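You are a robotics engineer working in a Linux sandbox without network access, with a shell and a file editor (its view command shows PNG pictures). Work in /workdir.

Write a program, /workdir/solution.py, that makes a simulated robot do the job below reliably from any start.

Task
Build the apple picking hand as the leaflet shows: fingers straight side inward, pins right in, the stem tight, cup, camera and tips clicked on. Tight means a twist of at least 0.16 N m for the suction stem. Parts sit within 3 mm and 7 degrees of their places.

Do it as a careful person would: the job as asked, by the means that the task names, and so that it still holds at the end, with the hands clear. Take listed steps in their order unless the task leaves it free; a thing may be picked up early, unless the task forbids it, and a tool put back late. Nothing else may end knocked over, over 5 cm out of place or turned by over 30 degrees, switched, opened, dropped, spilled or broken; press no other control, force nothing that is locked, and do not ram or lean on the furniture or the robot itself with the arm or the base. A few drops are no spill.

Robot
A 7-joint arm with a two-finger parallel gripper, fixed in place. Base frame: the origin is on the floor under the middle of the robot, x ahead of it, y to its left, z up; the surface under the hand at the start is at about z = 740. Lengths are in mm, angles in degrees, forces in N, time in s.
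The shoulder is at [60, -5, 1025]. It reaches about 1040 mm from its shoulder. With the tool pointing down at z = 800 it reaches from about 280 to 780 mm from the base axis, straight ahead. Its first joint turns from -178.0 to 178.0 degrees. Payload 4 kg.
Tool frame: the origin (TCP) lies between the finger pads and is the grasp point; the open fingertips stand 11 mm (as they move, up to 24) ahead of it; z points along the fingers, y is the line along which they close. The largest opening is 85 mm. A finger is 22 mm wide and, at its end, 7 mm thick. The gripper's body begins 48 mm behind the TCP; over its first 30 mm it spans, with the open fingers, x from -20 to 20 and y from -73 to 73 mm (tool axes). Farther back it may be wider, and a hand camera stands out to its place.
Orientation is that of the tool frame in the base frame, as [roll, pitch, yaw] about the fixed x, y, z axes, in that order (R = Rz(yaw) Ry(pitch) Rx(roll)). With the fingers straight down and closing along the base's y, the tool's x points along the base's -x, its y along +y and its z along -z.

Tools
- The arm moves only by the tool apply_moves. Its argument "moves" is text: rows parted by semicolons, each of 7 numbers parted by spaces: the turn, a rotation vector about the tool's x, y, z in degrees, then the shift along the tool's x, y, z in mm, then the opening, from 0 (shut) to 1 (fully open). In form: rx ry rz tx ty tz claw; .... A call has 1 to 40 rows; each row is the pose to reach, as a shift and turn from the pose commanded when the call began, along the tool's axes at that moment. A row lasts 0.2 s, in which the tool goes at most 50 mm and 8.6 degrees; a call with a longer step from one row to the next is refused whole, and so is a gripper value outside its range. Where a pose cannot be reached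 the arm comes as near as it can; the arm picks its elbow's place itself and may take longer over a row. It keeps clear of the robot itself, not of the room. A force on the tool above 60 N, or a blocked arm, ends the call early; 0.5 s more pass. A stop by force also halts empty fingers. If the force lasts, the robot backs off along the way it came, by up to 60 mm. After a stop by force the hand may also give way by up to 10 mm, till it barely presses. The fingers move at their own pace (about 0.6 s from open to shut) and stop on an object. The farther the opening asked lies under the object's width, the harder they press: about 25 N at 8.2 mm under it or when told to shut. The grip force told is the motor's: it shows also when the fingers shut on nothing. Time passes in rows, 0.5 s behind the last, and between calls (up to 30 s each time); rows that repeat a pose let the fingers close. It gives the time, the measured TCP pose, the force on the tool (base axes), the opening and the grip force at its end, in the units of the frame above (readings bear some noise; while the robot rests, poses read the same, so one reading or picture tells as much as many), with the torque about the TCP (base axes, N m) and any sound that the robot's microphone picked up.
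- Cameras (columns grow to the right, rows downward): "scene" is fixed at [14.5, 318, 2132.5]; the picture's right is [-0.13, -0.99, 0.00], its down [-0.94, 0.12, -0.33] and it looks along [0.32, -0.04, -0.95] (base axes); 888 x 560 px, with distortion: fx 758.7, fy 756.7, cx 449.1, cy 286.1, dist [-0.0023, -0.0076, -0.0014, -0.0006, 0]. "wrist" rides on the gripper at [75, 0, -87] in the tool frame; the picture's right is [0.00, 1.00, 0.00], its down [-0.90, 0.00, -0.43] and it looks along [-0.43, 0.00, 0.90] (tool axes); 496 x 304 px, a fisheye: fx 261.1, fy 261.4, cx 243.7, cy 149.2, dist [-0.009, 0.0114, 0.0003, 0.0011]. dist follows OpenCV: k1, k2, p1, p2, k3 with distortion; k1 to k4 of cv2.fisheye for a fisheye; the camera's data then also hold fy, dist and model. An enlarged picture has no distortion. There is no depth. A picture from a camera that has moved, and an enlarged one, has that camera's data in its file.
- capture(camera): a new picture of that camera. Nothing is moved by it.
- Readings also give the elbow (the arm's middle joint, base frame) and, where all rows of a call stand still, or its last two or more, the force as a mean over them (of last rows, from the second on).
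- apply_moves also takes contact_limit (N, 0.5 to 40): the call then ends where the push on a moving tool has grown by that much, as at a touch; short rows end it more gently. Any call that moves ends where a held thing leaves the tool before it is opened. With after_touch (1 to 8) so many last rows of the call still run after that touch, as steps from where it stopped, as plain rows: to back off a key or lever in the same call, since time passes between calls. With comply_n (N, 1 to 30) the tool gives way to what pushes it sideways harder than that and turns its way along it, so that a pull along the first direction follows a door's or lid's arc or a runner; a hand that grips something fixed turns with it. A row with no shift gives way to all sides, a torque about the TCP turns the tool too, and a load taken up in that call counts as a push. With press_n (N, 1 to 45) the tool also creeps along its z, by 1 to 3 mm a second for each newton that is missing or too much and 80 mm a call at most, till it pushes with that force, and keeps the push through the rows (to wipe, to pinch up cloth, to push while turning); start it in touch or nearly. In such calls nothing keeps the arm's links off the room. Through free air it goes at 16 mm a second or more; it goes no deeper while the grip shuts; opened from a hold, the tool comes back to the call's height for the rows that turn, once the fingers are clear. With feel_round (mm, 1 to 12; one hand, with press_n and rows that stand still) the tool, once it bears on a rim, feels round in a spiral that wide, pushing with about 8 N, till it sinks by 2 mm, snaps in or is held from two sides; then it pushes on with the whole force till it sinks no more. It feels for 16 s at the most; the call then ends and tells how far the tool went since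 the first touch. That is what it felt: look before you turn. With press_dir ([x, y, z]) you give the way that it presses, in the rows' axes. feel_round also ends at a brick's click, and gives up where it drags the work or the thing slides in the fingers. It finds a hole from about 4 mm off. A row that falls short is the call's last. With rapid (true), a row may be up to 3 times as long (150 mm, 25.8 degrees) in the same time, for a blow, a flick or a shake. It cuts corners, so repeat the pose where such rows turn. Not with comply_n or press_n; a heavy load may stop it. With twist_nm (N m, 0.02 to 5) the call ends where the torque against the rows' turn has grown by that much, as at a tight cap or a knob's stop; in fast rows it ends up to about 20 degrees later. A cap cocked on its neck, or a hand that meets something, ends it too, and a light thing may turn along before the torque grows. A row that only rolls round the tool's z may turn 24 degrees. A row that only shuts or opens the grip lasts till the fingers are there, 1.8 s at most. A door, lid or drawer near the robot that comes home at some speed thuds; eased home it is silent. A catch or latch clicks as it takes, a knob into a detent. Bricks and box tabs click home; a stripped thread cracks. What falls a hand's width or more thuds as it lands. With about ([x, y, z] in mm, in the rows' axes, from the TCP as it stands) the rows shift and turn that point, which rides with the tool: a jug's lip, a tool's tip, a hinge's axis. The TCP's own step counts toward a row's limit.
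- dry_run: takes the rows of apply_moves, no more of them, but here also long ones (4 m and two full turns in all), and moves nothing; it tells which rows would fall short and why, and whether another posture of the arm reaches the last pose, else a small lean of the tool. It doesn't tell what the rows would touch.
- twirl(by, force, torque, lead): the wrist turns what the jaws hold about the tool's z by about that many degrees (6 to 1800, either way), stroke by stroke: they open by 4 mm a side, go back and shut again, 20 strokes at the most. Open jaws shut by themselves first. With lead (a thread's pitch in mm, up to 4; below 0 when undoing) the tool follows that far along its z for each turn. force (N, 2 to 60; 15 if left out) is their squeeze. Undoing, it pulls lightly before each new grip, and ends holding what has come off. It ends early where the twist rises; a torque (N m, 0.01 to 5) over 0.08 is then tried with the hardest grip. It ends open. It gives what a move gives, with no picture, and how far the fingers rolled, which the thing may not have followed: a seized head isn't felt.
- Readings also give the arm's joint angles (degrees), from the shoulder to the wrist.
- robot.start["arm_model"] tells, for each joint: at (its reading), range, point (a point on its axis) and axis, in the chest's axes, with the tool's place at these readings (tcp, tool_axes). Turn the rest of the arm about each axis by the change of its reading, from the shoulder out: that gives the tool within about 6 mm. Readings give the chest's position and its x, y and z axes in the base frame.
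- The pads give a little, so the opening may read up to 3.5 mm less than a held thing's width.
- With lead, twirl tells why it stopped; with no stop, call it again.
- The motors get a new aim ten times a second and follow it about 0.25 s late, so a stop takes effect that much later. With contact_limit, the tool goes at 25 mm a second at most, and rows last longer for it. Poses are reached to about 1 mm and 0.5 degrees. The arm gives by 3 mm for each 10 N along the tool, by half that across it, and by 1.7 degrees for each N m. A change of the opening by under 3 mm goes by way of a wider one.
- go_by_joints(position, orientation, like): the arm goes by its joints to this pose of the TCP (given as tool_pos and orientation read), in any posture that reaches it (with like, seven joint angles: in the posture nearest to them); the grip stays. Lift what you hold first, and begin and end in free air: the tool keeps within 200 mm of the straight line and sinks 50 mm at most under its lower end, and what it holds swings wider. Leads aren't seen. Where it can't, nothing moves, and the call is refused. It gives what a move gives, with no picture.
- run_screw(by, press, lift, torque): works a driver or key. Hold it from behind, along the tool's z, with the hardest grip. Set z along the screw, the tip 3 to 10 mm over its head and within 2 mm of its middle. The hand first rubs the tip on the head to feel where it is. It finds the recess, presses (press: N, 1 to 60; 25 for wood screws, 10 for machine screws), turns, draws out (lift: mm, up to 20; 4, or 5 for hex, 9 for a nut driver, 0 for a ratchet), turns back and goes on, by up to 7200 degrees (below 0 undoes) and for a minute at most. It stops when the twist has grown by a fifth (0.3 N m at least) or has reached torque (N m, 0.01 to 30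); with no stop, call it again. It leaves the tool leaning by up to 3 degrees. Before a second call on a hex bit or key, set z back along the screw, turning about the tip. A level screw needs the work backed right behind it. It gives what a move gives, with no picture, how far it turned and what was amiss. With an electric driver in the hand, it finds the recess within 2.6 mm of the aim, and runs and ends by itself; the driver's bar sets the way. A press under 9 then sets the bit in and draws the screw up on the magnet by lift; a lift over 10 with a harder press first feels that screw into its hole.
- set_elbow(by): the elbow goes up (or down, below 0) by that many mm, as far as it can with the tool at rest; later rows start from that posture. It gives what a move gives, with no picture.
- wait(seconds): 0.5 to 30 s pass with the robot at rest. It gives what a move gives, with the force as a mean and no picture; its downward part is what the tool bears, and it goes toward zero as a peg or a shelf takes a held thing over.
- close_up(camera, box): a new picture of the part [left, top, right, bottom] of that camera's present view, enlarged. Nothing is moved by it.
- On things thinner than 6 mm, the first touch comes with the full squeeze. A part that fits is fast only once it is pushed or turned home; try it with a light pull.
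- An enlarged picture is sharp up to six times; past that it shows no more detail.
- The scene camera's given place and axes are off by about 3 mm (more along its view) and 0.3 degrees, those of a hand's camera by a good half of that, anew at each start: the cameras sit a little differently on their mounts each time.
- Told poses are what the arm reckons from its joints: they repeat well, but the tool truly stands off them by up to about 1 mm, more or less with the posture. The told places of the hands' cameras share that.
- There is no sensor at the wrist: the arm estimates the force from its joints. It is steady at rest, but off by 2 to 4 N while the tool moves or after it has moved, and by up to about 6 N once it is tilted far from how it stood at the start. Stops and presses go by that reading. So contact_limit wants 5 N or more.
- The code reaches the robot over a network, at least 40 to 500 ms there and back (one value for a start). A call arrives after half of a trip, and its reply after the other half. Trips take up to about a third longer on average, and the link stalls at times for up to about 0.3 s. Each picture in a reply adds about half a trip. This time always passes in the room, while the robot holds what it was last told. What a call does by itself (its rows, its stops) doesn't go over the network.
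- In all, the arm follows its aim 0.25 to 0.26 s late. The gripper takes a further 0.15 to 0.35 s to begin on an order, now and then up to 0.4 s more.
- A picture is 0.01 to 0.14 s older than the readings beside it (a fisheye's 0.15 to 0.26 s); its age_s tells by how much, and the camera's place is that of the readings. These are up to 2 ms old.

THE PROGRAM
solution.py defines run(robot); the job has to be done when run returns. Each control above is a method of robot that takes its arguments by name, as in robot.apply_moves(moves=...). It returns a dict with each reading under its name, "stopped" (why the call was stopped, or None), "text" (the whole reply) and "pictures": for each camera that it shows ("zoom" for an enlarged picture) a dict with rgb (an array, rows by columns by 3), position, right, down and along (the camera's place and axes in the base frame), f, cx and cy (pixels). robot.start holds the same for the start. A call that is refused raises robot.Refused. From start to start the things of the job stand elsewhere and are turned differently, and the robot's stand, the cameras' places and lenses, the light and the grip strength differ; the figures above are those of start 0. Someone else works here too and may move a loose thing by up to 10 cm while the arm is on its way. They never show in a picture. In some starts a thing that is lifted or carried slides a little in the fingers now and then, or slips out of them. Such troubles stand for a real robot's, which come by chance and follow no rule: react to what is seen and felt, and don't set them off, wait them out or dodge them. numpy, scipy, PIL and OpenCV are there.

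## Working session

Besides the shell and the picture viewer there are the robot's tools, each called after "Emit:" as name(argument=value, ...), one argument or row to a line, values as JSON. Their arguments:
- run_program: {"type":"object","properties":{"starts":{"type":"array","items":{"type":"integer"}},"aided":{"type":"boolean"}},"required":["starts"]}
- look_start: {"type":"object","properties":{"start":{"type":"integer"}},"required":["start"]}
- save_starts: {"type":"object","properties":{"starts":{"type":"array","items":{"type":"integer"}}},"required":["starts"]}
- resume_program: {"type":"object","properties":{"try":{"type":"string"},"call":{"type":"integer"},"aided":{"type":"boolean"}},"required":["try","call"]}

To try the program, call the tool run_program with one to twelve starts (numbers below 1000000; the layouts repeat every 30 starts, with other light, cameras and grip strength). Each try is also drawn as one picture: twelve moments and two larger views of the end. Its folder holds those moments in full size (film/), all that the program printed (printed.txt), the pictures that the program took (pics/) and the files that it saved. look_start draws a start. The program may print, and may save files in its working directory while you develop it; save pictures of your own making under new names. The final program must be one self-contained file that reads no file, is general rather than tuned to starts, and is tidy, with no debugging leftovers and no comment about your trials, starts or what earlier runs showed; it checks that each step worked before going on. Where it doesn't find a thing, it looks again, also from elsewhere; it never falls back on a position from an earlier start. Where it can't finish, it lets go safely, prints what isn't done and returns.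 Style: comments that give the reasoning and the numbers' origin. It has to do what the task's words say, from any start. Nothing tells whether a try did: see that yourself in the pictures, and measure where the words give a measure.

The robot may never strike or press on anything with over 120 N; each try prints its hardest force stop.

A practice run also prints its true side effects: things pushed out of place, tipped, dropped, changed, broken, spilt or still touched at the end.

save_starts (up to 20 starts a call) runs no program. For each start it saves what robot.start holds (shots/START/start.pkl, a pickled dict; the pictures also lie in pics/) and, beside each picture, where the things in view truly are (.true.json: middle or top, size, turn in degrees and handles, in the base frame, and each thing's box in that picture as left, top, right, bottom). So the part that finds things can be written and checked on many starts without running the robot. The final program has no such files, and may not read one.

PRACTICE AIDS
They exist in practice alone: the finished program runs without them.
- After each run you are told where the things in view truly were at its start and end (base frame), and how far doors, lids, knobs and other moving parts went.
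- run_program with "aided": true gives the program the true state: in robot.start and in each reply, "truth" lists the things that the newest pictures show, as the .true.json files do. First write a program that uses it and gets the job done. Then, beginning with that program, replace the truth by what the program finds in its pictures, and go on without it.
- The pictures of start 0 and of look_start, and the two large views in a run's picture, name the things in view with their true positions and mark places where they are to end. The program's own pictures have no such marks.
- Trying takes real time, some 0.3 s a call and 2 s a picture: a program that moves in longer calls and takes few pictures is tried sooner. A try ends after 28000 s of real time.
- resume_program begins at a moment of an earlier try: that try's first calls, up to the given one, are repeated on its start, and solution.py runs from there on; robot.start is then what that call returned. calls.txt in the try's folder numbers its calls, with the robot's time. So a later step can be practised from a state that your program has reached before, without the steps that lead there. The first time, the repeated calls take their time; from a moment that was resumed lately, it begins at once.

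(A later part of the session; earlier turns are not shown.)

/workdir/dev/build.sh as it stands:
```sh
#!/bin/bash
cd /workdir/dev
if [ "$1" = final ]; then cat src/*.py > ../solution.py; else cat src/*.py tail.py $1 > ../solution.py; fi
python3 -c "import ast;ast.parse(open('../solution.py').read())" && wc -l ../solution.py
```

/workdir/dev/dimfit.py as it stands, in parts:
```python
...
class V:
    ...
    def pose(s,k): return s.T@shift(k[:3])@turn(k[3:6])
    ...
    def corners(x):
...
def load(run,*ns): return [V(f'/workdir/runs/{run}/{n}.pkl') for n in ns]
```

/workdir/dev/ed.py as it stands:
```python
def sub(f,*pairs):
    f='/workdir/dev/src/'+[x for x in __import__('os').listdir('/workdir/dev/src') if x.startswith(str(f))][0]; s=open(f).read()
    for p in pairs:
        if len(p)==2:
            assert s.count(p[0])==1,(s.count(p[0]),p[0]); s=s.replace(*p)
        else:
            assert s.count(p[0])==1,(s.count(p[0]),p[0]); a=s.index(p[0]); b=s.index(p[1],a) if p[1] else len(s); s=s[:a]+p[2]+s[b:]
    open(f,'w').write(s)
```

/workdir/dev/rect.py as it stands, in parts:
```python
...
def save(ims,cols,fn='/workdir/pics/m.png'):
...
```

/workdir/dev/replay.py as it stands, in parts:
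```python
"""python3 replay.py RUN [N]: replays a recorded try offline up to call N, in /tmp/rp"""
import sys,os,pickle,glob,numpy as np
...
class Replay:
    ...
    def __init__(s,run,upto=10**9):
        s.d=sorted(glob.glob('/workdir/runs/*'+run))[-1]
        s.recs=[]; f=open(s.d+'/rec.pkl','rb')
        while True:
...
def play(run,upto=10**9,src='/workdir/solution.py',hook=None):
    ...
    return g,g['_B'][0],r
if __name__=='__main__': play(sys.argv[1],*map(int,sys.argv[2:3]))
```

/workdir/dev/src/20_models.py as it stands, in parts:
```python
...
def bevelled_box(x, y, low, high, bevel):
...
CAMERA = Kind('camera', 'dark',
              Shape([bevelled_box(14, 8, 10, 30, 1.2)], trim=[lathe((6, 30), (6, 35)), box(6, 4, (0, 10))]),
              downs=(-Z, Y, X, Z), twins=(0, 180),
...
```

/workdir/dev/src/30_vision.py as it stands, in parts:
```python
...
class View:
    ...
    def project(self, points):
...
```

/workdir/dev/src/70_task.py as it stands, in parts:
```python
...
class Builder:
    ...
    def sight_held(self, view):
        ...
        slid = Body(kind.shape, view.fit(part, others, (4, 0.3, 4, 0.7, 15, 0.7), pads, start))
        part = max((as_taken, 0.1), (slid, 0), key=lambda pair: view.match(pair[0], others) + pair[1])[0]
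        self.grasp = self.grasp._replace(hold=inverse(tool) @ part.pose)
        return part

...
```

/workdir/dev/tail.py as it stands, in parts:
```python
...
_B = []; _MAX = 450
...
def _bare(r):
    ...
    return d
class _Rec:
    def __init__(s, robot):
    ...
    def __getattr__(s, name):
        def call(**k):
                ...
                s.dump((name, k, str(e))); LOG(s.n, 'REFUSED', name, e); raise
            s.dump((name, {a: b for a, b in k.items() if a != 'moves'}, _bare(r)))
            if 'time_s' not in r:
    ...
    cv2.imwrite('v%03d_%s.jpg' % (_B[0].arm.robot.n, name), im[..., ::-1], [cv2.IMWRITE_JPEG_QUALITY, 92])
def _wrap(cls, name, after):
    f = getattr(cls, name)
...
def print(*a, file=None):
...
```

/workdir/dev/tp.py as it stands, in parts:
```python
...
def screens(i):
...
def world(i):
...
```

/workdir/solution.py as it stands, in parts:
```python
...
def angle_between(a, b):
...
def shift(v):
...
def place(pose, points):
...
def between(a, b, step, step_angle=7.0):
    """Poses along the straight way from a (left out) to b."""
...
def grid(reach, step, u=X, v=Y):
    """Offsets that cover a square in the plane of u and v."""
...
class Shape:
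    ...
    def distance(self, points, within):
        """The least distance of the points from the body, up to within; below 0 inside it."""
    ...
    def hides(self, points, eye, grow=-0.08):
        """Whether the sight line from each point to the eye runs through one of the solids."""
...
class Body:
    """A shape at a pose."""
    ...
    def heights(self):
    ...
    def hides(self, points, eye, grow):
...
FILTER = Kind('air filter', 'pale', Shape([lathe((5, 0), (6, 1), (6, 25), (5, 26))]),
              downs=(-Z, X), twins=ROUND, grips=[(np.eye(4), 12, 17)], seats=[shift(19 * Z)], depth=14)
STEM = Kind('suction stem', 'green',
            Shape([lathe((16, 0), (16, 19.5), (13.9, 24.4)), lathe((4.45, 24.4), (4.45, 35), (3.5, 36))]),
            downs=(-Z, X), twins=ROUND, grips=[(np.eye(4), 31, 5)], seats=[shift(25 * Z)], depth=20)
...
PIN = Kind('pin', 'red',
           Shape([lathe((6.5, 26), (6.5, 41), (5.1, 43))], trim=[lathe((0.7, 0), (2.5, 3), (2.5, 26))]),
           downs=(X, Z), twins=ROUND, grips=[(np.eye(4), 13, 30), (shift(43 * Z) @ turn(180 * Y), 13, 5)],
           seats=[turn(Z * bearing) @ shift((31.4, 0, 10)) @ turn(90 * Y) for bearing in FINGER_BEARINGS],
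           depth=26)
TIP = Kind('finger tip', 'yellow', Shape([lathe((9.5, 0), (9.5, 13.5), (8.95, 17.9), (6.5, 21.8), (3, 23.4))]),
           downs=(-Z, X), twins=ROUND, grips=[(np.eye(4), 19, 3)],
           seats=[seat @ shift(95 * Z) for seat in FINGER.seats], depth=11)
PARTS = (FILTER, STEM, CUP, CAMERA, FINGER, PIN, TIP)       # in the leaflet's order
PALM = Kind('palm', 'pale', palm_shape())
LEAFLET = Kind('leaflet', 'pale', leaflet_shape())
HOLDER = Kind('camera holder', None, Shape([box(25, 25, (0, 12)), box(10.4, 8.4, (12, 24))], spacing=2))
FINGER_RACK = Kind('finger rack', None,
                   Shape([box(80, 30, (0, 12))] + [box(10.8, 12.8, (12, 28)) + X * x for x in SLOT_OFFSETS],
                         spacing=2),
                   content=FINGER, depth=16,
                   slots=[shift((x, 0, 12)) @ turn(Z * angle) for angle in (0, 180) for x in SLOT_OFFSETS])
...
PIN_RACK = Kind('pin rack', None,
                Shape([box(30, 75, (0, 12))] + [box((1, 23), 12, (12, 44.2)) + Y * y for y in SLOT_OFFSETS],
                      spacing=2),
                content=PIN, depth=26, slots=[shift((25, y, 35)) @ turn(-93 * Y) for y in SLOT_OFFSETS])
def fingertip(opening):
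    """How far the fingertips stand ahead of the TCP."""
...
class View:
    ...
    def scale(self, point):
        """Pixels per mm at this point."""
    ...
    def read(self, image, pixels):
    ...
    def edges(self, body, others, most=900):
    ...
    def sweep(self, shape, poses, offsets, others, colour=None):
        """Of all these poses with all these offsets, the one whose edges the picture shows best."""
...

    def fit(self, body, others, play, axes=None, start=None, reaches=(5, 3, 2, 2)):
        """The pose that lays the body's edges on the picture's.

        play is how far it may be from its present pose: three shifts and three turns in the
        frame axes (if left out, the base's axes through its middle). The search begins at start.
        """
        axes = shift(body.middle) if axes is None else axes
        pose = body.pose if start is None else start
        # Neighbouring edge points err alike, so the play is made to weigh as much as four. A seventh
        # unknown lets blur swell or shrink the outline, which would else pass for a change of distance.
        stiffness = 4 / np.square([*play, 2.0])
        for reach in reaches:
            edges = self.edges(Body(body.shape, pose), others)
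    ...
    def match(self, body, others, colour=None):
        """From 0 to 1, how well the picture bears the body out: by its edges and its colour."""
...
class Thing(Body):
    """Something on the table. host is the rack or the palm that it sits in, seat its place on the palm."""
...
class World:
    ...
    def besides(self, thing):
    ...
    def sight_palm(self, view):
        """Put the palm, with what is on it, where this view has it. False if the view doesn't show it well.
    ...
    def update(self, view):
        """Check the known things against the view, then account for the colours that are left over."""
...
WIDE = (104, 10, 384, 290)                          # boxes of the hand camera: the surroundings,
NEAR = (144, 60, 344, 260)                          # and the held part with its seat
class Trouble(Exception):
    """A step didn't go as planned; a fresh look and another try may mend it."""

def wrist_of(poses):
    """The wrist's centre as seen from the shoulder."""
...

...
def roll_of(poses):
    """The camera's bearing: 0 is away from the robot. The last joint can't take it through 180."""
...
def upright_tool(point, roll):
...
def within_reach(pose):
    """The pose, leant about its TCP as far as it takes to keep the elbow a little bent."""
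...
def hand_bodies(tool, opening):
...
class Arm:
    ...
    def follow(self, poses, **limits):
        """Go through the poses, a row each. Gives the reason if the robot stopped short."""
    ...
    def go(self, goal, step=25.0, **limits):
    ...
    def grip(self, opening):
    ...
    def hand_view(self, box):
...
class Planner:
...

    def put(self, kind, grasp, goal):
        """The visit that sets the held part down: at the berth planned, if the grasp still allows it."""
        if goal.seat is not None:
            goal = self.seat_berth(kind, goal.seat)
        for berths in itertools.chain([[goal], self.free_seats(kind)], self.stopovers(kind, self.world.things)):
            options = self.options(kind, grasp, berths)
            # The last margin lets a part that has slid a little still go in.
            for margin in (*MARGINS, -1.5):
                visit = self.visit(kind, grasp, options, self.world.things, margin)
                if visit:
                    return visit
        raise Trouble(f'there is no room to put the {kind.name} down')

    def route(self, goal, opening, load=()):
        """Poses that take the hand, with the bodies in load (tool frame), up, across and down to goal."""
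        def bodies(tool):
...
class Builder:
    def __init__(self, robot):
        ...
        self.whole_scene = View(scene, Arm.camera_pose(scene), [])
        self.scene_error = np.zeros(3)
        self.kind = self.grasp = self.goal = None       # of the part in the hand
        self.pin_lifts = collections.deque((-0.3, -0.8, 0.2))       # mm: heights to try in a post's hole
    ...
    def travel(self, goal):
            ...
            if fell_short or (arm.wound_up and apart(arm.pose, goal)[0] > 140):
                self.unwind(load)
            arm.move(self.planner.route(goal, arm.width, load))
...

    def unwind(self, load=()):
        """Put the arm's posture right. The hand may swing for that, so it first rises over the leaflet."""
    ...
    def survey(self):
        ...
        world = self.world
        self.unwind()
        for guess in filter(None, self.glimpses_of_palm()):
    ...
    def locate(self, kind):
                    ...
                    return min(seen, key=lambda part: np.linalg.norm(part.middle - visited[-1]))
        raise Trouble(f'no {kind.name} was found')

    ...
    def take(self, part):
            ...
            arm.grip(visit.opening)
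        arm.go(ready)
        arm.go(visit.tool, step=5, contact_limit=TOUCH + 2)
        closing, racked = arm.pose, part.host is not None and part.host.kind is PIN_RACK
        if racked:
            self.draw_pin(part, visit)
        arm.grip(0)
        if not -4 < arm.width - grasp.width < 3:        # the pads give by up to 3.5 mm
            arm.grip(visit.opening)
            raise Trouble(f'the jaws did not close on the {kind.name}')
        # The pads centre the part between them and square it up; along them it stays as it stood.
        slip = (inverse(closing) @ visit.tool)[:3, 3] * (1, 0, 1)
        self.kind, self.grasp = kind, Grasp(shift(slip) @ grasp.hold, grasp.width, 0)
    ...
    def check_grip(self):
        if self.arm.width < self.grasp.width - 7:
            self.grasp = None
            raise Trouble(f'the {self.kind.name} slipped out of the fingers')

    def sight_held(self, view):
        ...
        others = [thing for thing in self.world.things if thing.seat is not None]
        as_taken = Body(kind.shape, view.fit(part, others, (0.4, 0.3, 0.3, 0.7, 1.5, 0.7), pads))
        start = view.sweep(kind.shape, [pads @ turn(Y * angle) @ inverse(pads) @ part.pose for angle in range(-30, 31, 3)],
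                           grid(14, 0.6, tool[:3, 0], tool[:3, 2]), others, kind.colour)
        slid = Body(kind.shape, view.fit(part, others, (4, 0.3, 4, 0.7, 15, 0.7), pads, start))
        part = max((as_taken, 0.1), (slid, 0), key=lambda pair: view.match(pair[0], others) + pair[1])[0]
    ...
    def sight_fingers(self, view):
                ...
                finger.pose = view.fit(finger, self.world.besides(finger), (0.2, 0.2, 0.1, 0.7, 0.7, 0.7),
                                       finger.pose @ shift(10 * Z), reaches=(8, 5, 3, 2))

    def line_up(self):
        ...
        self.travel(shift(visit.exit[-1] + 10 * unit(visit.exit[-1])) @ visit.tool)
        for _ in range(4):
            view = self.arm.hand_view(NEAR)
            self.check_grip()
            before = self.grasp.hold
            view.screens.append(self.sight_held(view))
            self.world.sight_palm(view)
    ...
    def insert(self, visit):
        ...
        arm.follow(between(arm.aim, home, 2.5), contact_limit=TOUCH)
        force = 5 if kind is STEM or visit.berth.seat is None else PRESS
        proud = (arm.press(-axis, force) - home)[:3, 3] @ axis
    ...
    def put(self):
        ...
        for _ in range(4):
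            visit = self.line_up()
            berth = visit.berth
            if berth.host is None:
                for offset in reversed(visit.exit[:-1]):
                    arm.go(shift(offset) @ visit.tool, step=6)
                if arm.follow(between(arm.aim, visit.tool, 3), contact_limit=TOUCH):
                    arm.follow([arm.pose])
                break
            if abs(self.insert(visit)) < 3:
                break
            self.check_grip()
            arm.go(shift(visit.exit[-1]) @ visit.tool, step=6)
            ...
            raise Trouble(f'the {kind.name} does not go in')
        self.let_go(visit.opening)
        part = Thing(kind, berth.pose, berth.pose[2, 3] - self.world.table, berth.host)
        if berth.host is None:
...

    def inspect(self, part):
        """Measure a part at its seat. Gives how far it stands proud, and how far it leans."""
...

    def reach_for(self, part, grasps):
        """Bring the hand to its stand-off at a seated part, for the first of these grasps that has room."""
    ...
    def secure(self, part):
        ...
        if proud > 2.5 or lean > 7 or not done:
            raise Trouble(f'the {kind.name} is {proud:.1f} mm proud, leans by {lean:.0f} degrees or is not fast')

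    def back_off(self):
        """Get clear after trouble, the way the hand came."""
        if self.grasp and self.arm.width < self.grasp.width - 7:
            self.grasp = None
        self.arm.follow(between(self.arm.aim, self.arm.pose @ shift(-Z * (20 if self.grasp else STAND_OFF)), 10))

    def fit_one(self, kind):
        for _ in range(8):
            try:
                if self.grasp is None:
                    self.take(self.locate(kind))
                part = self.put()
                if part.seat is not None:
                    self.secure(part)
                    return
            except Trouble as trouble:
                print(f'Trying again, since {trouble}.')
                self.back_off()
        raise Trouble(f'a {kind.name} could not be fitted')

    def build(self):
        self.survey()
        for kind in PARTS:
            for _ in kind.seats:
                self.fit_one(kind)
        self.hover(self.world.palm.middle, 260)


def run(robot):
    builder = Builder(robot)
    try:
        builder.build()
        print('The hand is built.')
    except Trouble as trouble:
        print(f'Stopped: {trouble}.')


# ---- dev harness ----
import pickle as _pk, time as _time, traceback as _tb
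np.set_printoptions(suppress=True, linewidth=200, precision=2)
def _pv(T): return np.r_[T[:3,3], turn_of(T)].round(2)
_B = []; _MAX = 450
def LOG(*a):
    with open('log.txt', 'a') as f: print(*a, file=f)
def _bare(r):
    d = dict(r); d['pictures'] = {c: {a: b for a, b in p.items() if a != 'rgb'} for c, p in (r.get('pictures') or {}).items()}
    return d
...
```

View /workdir/pics/m.png

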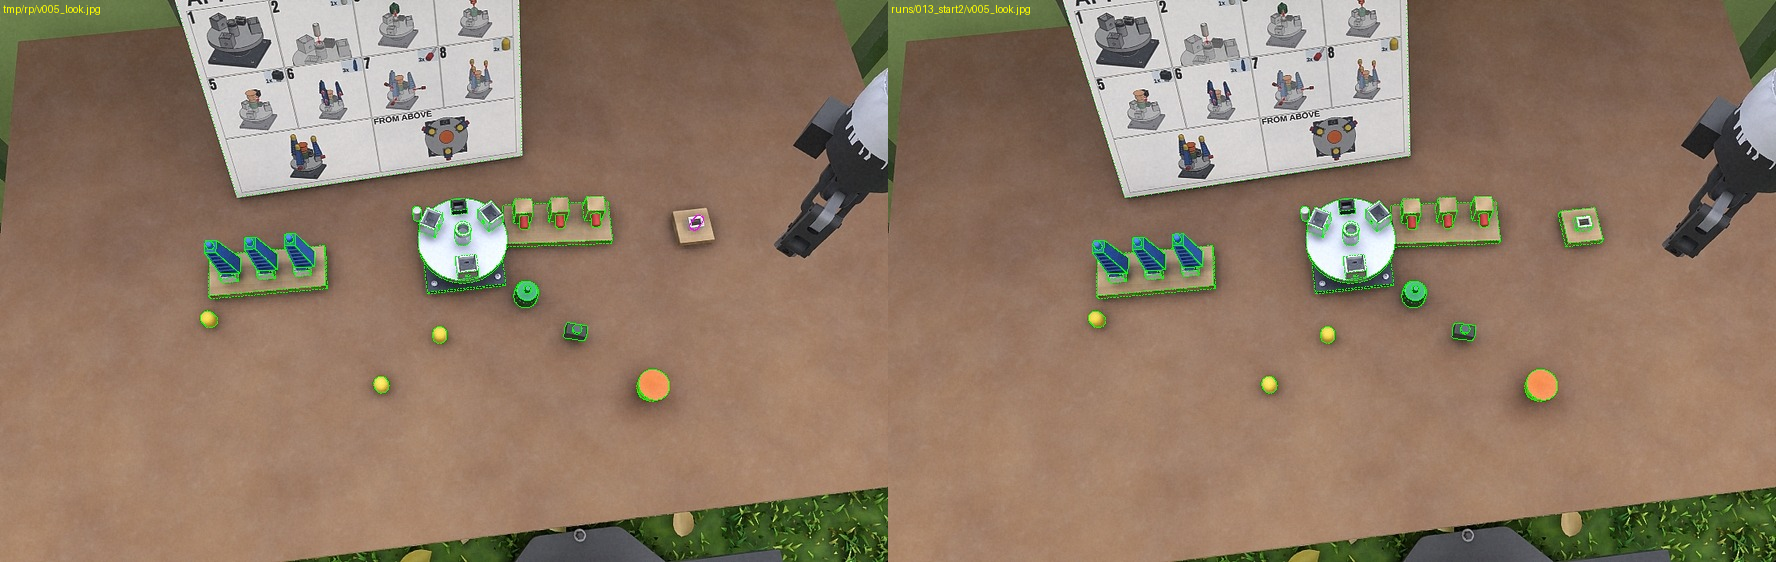

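```bash
cd /workdir/dev; python3 - <<'E'
from ed import sub
sub(30,
("def fit(self, body, others, play, axes=None, start=None, reaches=(5, 3, 2, 2)):","def fit(self, body, others, play, axes=None, start=None, swell=0.01):"),
("""The search begins at start.
""","""The search begins at start.
        swell is by how many pixels blur may grow or shrink the outline, which in a small thing
        would else pass for a change of distance.
"""),
("""weigh as much as four. A seventh
        # unknown lets blur swell or shrink the outline, which would else pass for a change of distance.
        stiffness = 4 / np.square([*play, 2.0])
        for reach in reaches:""","""weigh as much as four.
        stiffness = 4 / np.square([*play, swell])
        for reach in (max(5, round(1.6 * self.scale(body.middle))), 4, 3, 2, 2):"""))
sub(60,
("""    def put(self, kind, grasp, goal):""","""            options = self.options""","""    def put(self, kind, grasp, goal):
        \"\"\"The visit that sets the held part down: at goal if the grasp still allows it; with no goal, aside.\"\"\"
        def choices():
            if goal is not None:
                yield [goal if goal.seat is None else self.seat_berth(kind, goal.seat)]
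                yield self.free_seats(kind)
            yield from self.stopovers(kind, self.world.things)
            # If it can't be set on a side of its own, it is lowered to the table just as it hangs.
            tools = [upright_tool(spot, roll) for spot in self.free_spots(self.world.things) for roll in (0, 90)]
            hanging = Body(kind.shape, upright_tool(np.zeros(3), 0) @ grasp.hold)
            rise = max(-hanging.heights.min(), fingertip(grasp.width) + 2)
            yield [self.table_berth(shift(rise * Z) @ tool @ grasp.hold) for tool in tools]

        for berths in choices():
"""))
sub(70,
("""    def unwind(self, load=()):""","""    @contextlib.contextmanager
    def venture(self):
        \"\"\"Work close to things from the present pose, and come back to it if there is trouble.\"\"\"
        haven = self.arm.aim
        try:
            yield
        except Trouble:
            self.arm.follow(between(self.arm.aim, haven, 8))
            raise

    def unwind(self):"""),
("self.unwind(load)","self.unwind()"),
("""        arm.go(ready)
        arm.go(visit.tool""","""        # The pads centre""","""        arm.go(ready)
        with self.venture():
            arm.go(visit.tool, step=5, contact_limit=TOUCH + 2)
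            closing, racked = arm.pose, part.host is not None and part.host.kind is PIN_RACK
            if racked:
                self.draw_pin(part, visit)
            arm.grip(0)
            if not -4 < arm.width - grasp.width < 3:        # the pads give by up to 3.5 mm
                arm.grip(visit.opening)
                raise Trouble(f'the jaws did not close on the {kind.name}')
"""),
("""        if self.arm.width < self.grasp.width - 7:
            self.grasp = None
            raise""","""        if self.grasp and self.arm.width < self.grasp.width - 7:
            self.arm.grip(self.grasp.width + 8)
            self.grasp = None
            raise"""),
("(0.4, 0.3, 0.3, 0.7, 1.5, 0.7), pads))","(0.4, 0.3, 0.3, 0.7, 1.5, 0.7), pads, swell=2))"),
("(4, 0.3, 4, 0.7, 15, 0.7), pads, start))","(2, 0.3, 4, 0.7, 15, 0.7), pads, start, swell=2))"),
("""finger.pose @ shift(10 * Z), reaches=(8, 5, 3, 2))""","""finger.pose @ shift(10 * Z), swell=2)"""),
("""            view = self.arm.hand_view(NEAR)
            self.check_grip()
""","""            self.check_grip()
            view = self.arm.hand_view(WIDE if self.kind is PIN else NEAR)
"""),
("""        force = 5 if kind is STEM""","""        self.check_grip()
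        force = 5 if kind is STEM"""),
("""        for _ in range(4):
            visit = self.line_up()""","""        self.let_go(visit.opening)
        part = Thing""","""        visit = self.line_up()
        berth = visit.berth
        with self.venture():
            if berth.host is None:
                for offset in reversed(visit.exit[:-1]):
                    arm.go(shift(offset) @ visit.tool, step=6)
                if arm.follow(between(arm.aim, visit.tool, 3), contact_limit=TOUCH):
                    arm.follow([arm.pose])
            elif abs(self.insert(visit)) > 4:
                raise Trouble(f'the {kind.name} did not go in')
"""),
("""    def inspect(self, part):""","""    def reach_for""","""    def vantages(self, part):
        \"\"\"Tool poses that show a seated part's outer end, from enough to the side to tell its height.\"\"\"
        others, here = self.world.besides(part), self.arm.pose
        end = place(part.pose, Z * (part.shape.corners[:, 2].max() - 3))
        tools = [here] + [within_reach(upright_tool(end + Z * up, roll)) for up in (70, 120)
                          for roll in sorted(range(-135, 136, 45), key=lambda roll: abs(roll - roll_of(here)))]
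        eyes = []
        for tool in tools:
            eye = (tool @ self.arm.mount)[:3, 3]
            if (angle_between(eye - end, part.pose[:3, 2]) > 16
                    and all(np.linalg.norm(eye - earlier) > 70 for earlier in eyes)
                    and not any(other.hides(end[None], eye, grow=0)[0] for other in others)
                    and (tool is here or self.planner.clear(hand_bodies(tool, self.arm.width), self.world.things, 12))):
                eyes.append(eye)
                yield tool

    def inspect(self, part):
        \"\"\"Measure a part at its seat. Gives how far it stands proud, and how far it leans.\"\"\"
        kind, others = part.kind, self.world.besides(part)
        aside = 1.5 if kind in (FILTER, TIP) else 0.15      # its play across the seat
        for tool in itertools.islice(self.vantages(part), 3):
            if tool is not self.arm.pose:
                self.travel(tool)
            view = self.arm.hand_view(NEAR)
            self.world.sight_palm(view)
            home = Body(kind.shape, self.planner.seat_pose(kind, part.seat))
            across, abreast, axis = home.pose[:3, :3].T
            fits = []
            for outs in (np.arange(-1, 2, 0.7), np.arange(2, kind.depth + 1, 0.7)):
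                start = view.sweep(kind.shape, [shift(axis * out) @ home.pose for out in outs],
                                   grid(1.6, 0.4, across, abreast), others, None if kind is FILTER else kind.colour)
                fits.append(view.fit(home, others, (aside, aside, 5, 1.5, 1.5, 1.5), home.pose, start, swell=2))
            scores = [view.match(Body(kind.shape, pose), others) for pose in fits]
            if max(scores) > 0.5:
                part.pose = fits[np.argmax(scores)]
                return (part.pose - home.pose)[:3, 3] @ axis, angle_between(part.pose[:3, 2], axis)
        self.world.things.remove(part)
        raise Trouble(f'the {kind.name} is not on its seat')

"""),
("""    def back_off(self):""","","""    def fit_one(self, kind):
        \"\"\"Fill one more seat with a part of this kind.\"\"\"
        free, misses = len(self.planner.free_seats(kind)), 0
        for _ in range(12):
            try:
                self.check_grip()
                if self.grasp is None:
                    misses = 0
                    self.take(self.locate(kind))
                elif misses > 2:
                    self.goal = None        # a new grasp may do better
                part = self.put()
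                if part.seat is not None:
                    self.secure(part)
                if len(self.planner.free_seats(kind)) < free:
                    return
            except Trouble as trouble:
                print(f'Trying again, since {trouble}.')
                misses += 1
        raise Failure(f'the {kind.name} could not be fitted')

    def build(self):
        self.survey()
        for kind in PARTS:
            while self.planner.free_seats(kind):
                self.fit_one(kind)
            self.done.append(kind)

    def withdraw(self):
        \"\"\"Put down what is still in the hand, and take the hand clear.\"\"\"
        with contextlib.suppress(Trouble):
            self.check_grip()
            if self.grasp:
                self.goal = None
                self.put()
        with contextlib.suppress(Trouble):
            self.hover(self.arm.pose[:3, 3], 280)


def run(robot):
    builder = Builder(robot)
    try:
        builder.build()
        print('The hand is built.')
    except (Trouble, Failure) as reason:
        print(f'Gave up, since {reason}. Not done:', ', '.join(kind.name for kind in PARTS if kind not in builder.done))
    builder.withdraw()
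"""),
("raise Trouble(f'no {kind.name} was found')","raise Failure(f'no {kind.name} was found')"),
("raise Trouble(f'the {kind.name} is {proud:.1f} mm proud","raise Failure(f'the {kind.name} is {proud:.1f} mm proud"),
("""        self.scene_error = np.zeros(3)
""","""        self.scene_error, self.done = np.zeros(3), []
"""))
sub(50,('''def wrist_of(poses):''','''class Failure(Exception):
    """The job can't go on."""


def wrist_of(poses):'''))
s=open('tail.py').read()
s=s.replace("class _Rec:","""_K = {k.name: k for k in (*PARTS, PALM, LEAFLET, HOLDER, FINGER_RACK, PIN_RACK)}
def _snap(b):
    w = b.world
    def ix(t): return next((n for n, o in enumerate(w.things) if o is t), None)
    def sx(k, seat): return next((n for n, o in enumerate(k.seats) if o is seat), None)
    return dict(things=[(t.kind.name, t.pose, t.height, ix(t.host), sx(t.kind, t.seat), t.score, t.scale) for t in w.things],
                w={a: getattr(w, a) for a in ('table', 'vacated', 'anchor')}, err=b.scene_error,
                arm={a: getattr(b.arm, a) for a in ('mount', 'aim', 'opening', 'tare', 'pose', 'width', 'joints', 'elbow', 'force')},
                kind=b.kind and b.kind.name, grasp=b.grasp and tuple(b.grasp), goal=b.goal and b.kind and sx(b.kind, b.goal.seat))
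def _restore(b, d):
    w = b.world; w.__dict__.update(d['w']); b.arm.__dict__.update(d['arm']); b.scene_error = d['err']
    w.things = [Thing(_K[t[0]], t[1], t[2]) for t in d['things']]
    for t, (_, _, _, host, seat, t.score, t.scale) in zip(w.things, d['things']):
        t.host = None if host is None else w.things[host]; t.seat = None if seat is None else t.kind.seats[seat]
    b.kind = d['kind'] and _K[d['kind']]; b.grasp = d['grasp'] and Grasp(*d['grasp'])
    if b.grasp and d['goal'] is not None: b.goal = b.planner.seat_berth(b.kind, b.kind.seats[d['goal']])
class _Rec:""")
s=s.replace("if a != 'moves'}, _bare(r)))","if a != 'moves'}, _bare(r), _snap(_B[0]) if name == 'close_up' else None))")
s=s.replace("def _wrap(cls, name, after):","_LOGF = 'log.txt'\ndef _wrap(cls, name, after):")
open('tail.py','w').write(s)
s=open('replay.py').read()
s=s.replace("if __name__","""def load(src='/workdir/solution.py'):
    os.system('rm -rf /tmp/rp; mkdir /tmp/rp'); os.chdir('/tmp/rp')
    g={}; exec(compile(open(src).read(),src,'exec'),g); return g
def at(g,r,i):
    \"\"\"builder restored to just before picture i (r: Replay); its next close_up gives that picture\"\"\"
    rec=g['_Rec'](r); b=g['Builder'](rec); g['_restore'](b,r.recs[i][3]); r.i=rec.n=i-1; return b
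if __name__""")
open('replay.py','w').write(s)
E
./build.sh; python3 replay.py t30 | tail -3;  grep "INSP" /tmp/rp/log.txt | tr -s ' ' | cut -c9-120 | tr '\n' '|'
```

```text
1848 ../solution.py
diverged at 91: close_up vs recorded apply_moves
air filter [-0.34 0.2 ] match 0.84|suction stem [6.94 0.76] match 0.94|suction stem [1.05 0.9 ] match 0.97|suction cup [0.05 0.12] match 0.84|
```

```bash
cd /workdir/dev; grep HELD /tmp/rp/log.txt | tail -2; cat > t.py <<'E'
from replay import *
import cv2
ims=[]
for run,n in (('013_start30',89),('013_start1',92),('013_start3',92)):
    keep={}
    def hook(g):
        f=g['Builder'].sight_held
        def h(s,view): keep.update(view=view,hold=s.grasp.hold,tool=s.arm.pose); return f(s,view)
        g['Builder'].sight_held=h
    g,b,r=play(run,n,'/workdir/runs/'+run+'/solution.py',hook)
    v=keep['view']; v.screens=v.screens[:1]; body=g['Body'](g['CAMERA'].shape,keep['tool']@keep['hold'])
    e=v.edges(body,[]); c=e.pixels.mean(0).astype(int); k=3
    im=cv2.resize(((v.rgb[c[1]-85:c[1]+85,c[0]-85:c[0]+85]/255.)**0.5*255).astype('uint8'),None,fx=k,fy=k,interpolation=cv2.INTER_CUBIC)
    for p in (e.pixels-c+85+0.5)*k-0.5: cv2.circle(im,tuple(np.round(p).astype(int)),1,(0,255,0),-1)
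    ims.append(im); print(b.arm.width)
Image.fromarray(np.hstack(ims)).save('/workdir/pics/m.png')
E
python3 t.py
```

```text
HELD suction cup moved [ 0.69 -0.09  0.27  0.34  0.28 -0.01] foot [ 0.84 -0.27  0.27] match 0.79
HELD camera moved [-1.61 -0.03  1.93 -0.    0.27 -0.06] foot [-1.5  -0.03  1.93] match 0.96
end 90
28.1
end 93
28.4
end 93
28.1
```

View /workdir/pics/m.png

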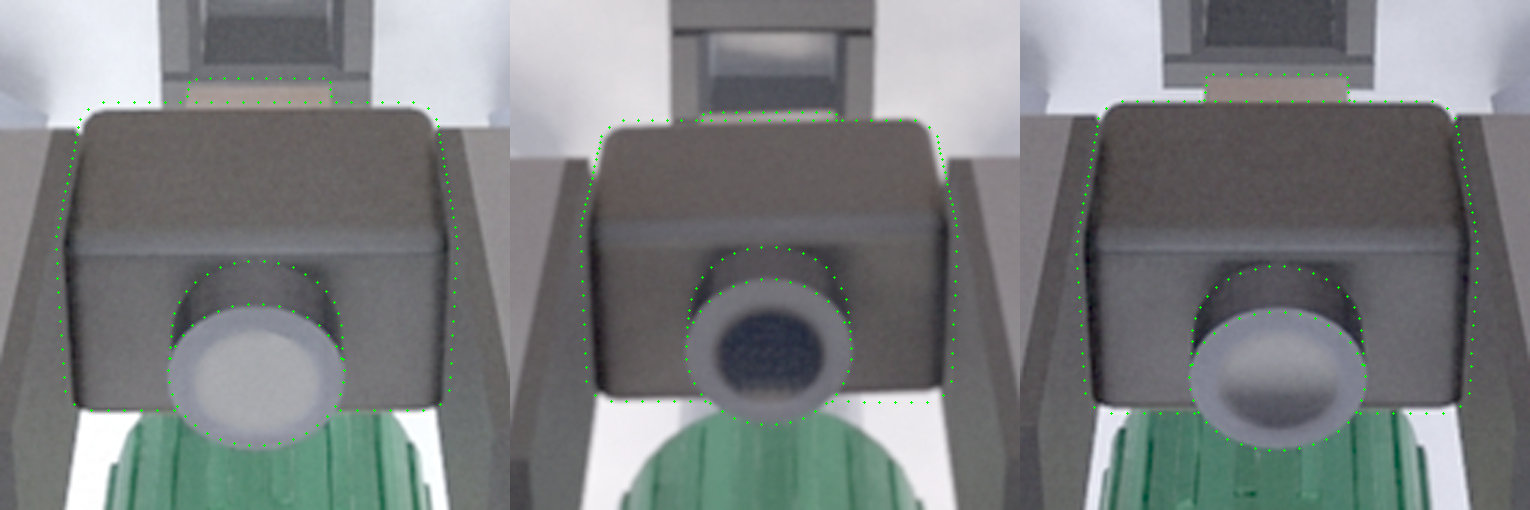

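```bash
cd /workdir/dev; python3 - <<'E'
from ed import sub
sub(20,("bevelled_box(14, 8, 10, 30, 1.2)","bevelled_box(13.7, 8, 10, 30, 1.6)"))
sub(70,("""        part = max((as_taken, 0.1), (slid, 0), key=lambda pair: view.match(pair[0], others) + pair[1])[0]
""","""        # A slide along the line of sight hardly shows, so only one across it is believed.
        before, after = (view.project(place(body.pose, kind.shape.corners)) for body in (as_taken, slid))
        shows = np.abs(after - before).max() > 0.8 * view.scale(part.middle)
        part = slid if shows and view.match(slid, others) > view.match(as_taken, others) + 0.04 else as_taken
"""))
E
./build.sh; python3 replay.py t30 | tail -3;  grep "INSP\|HELD" /tmp/rp/log.txt | tr -s ' ' | cut -c1-120 | tail -5
```

```text
1851 ../solution.py
diverged at 268: apply_moves vs recorded close_up
HELD pin moved [ 0.06 -0. 0.02 -0. 0.07 -0. ] foot [ 0.07 -0. 0.08] match 0.68
INSPECT pin [0.72 1.58] match 0.97
HELD finger tip moved [-0.56 -0.08 -1.75 0.06 3.63 -0.01] foot [ 0.13 -0.1 -1.73] match 0.93
HELD finger tip moved [ 0.02 -0.02 0. 0.07 0.18 -0.01] foot [ 0.05 -0.03 0.01] match 0.93
INSPECT finger tip [-0.48 0.57] match 0.97
```

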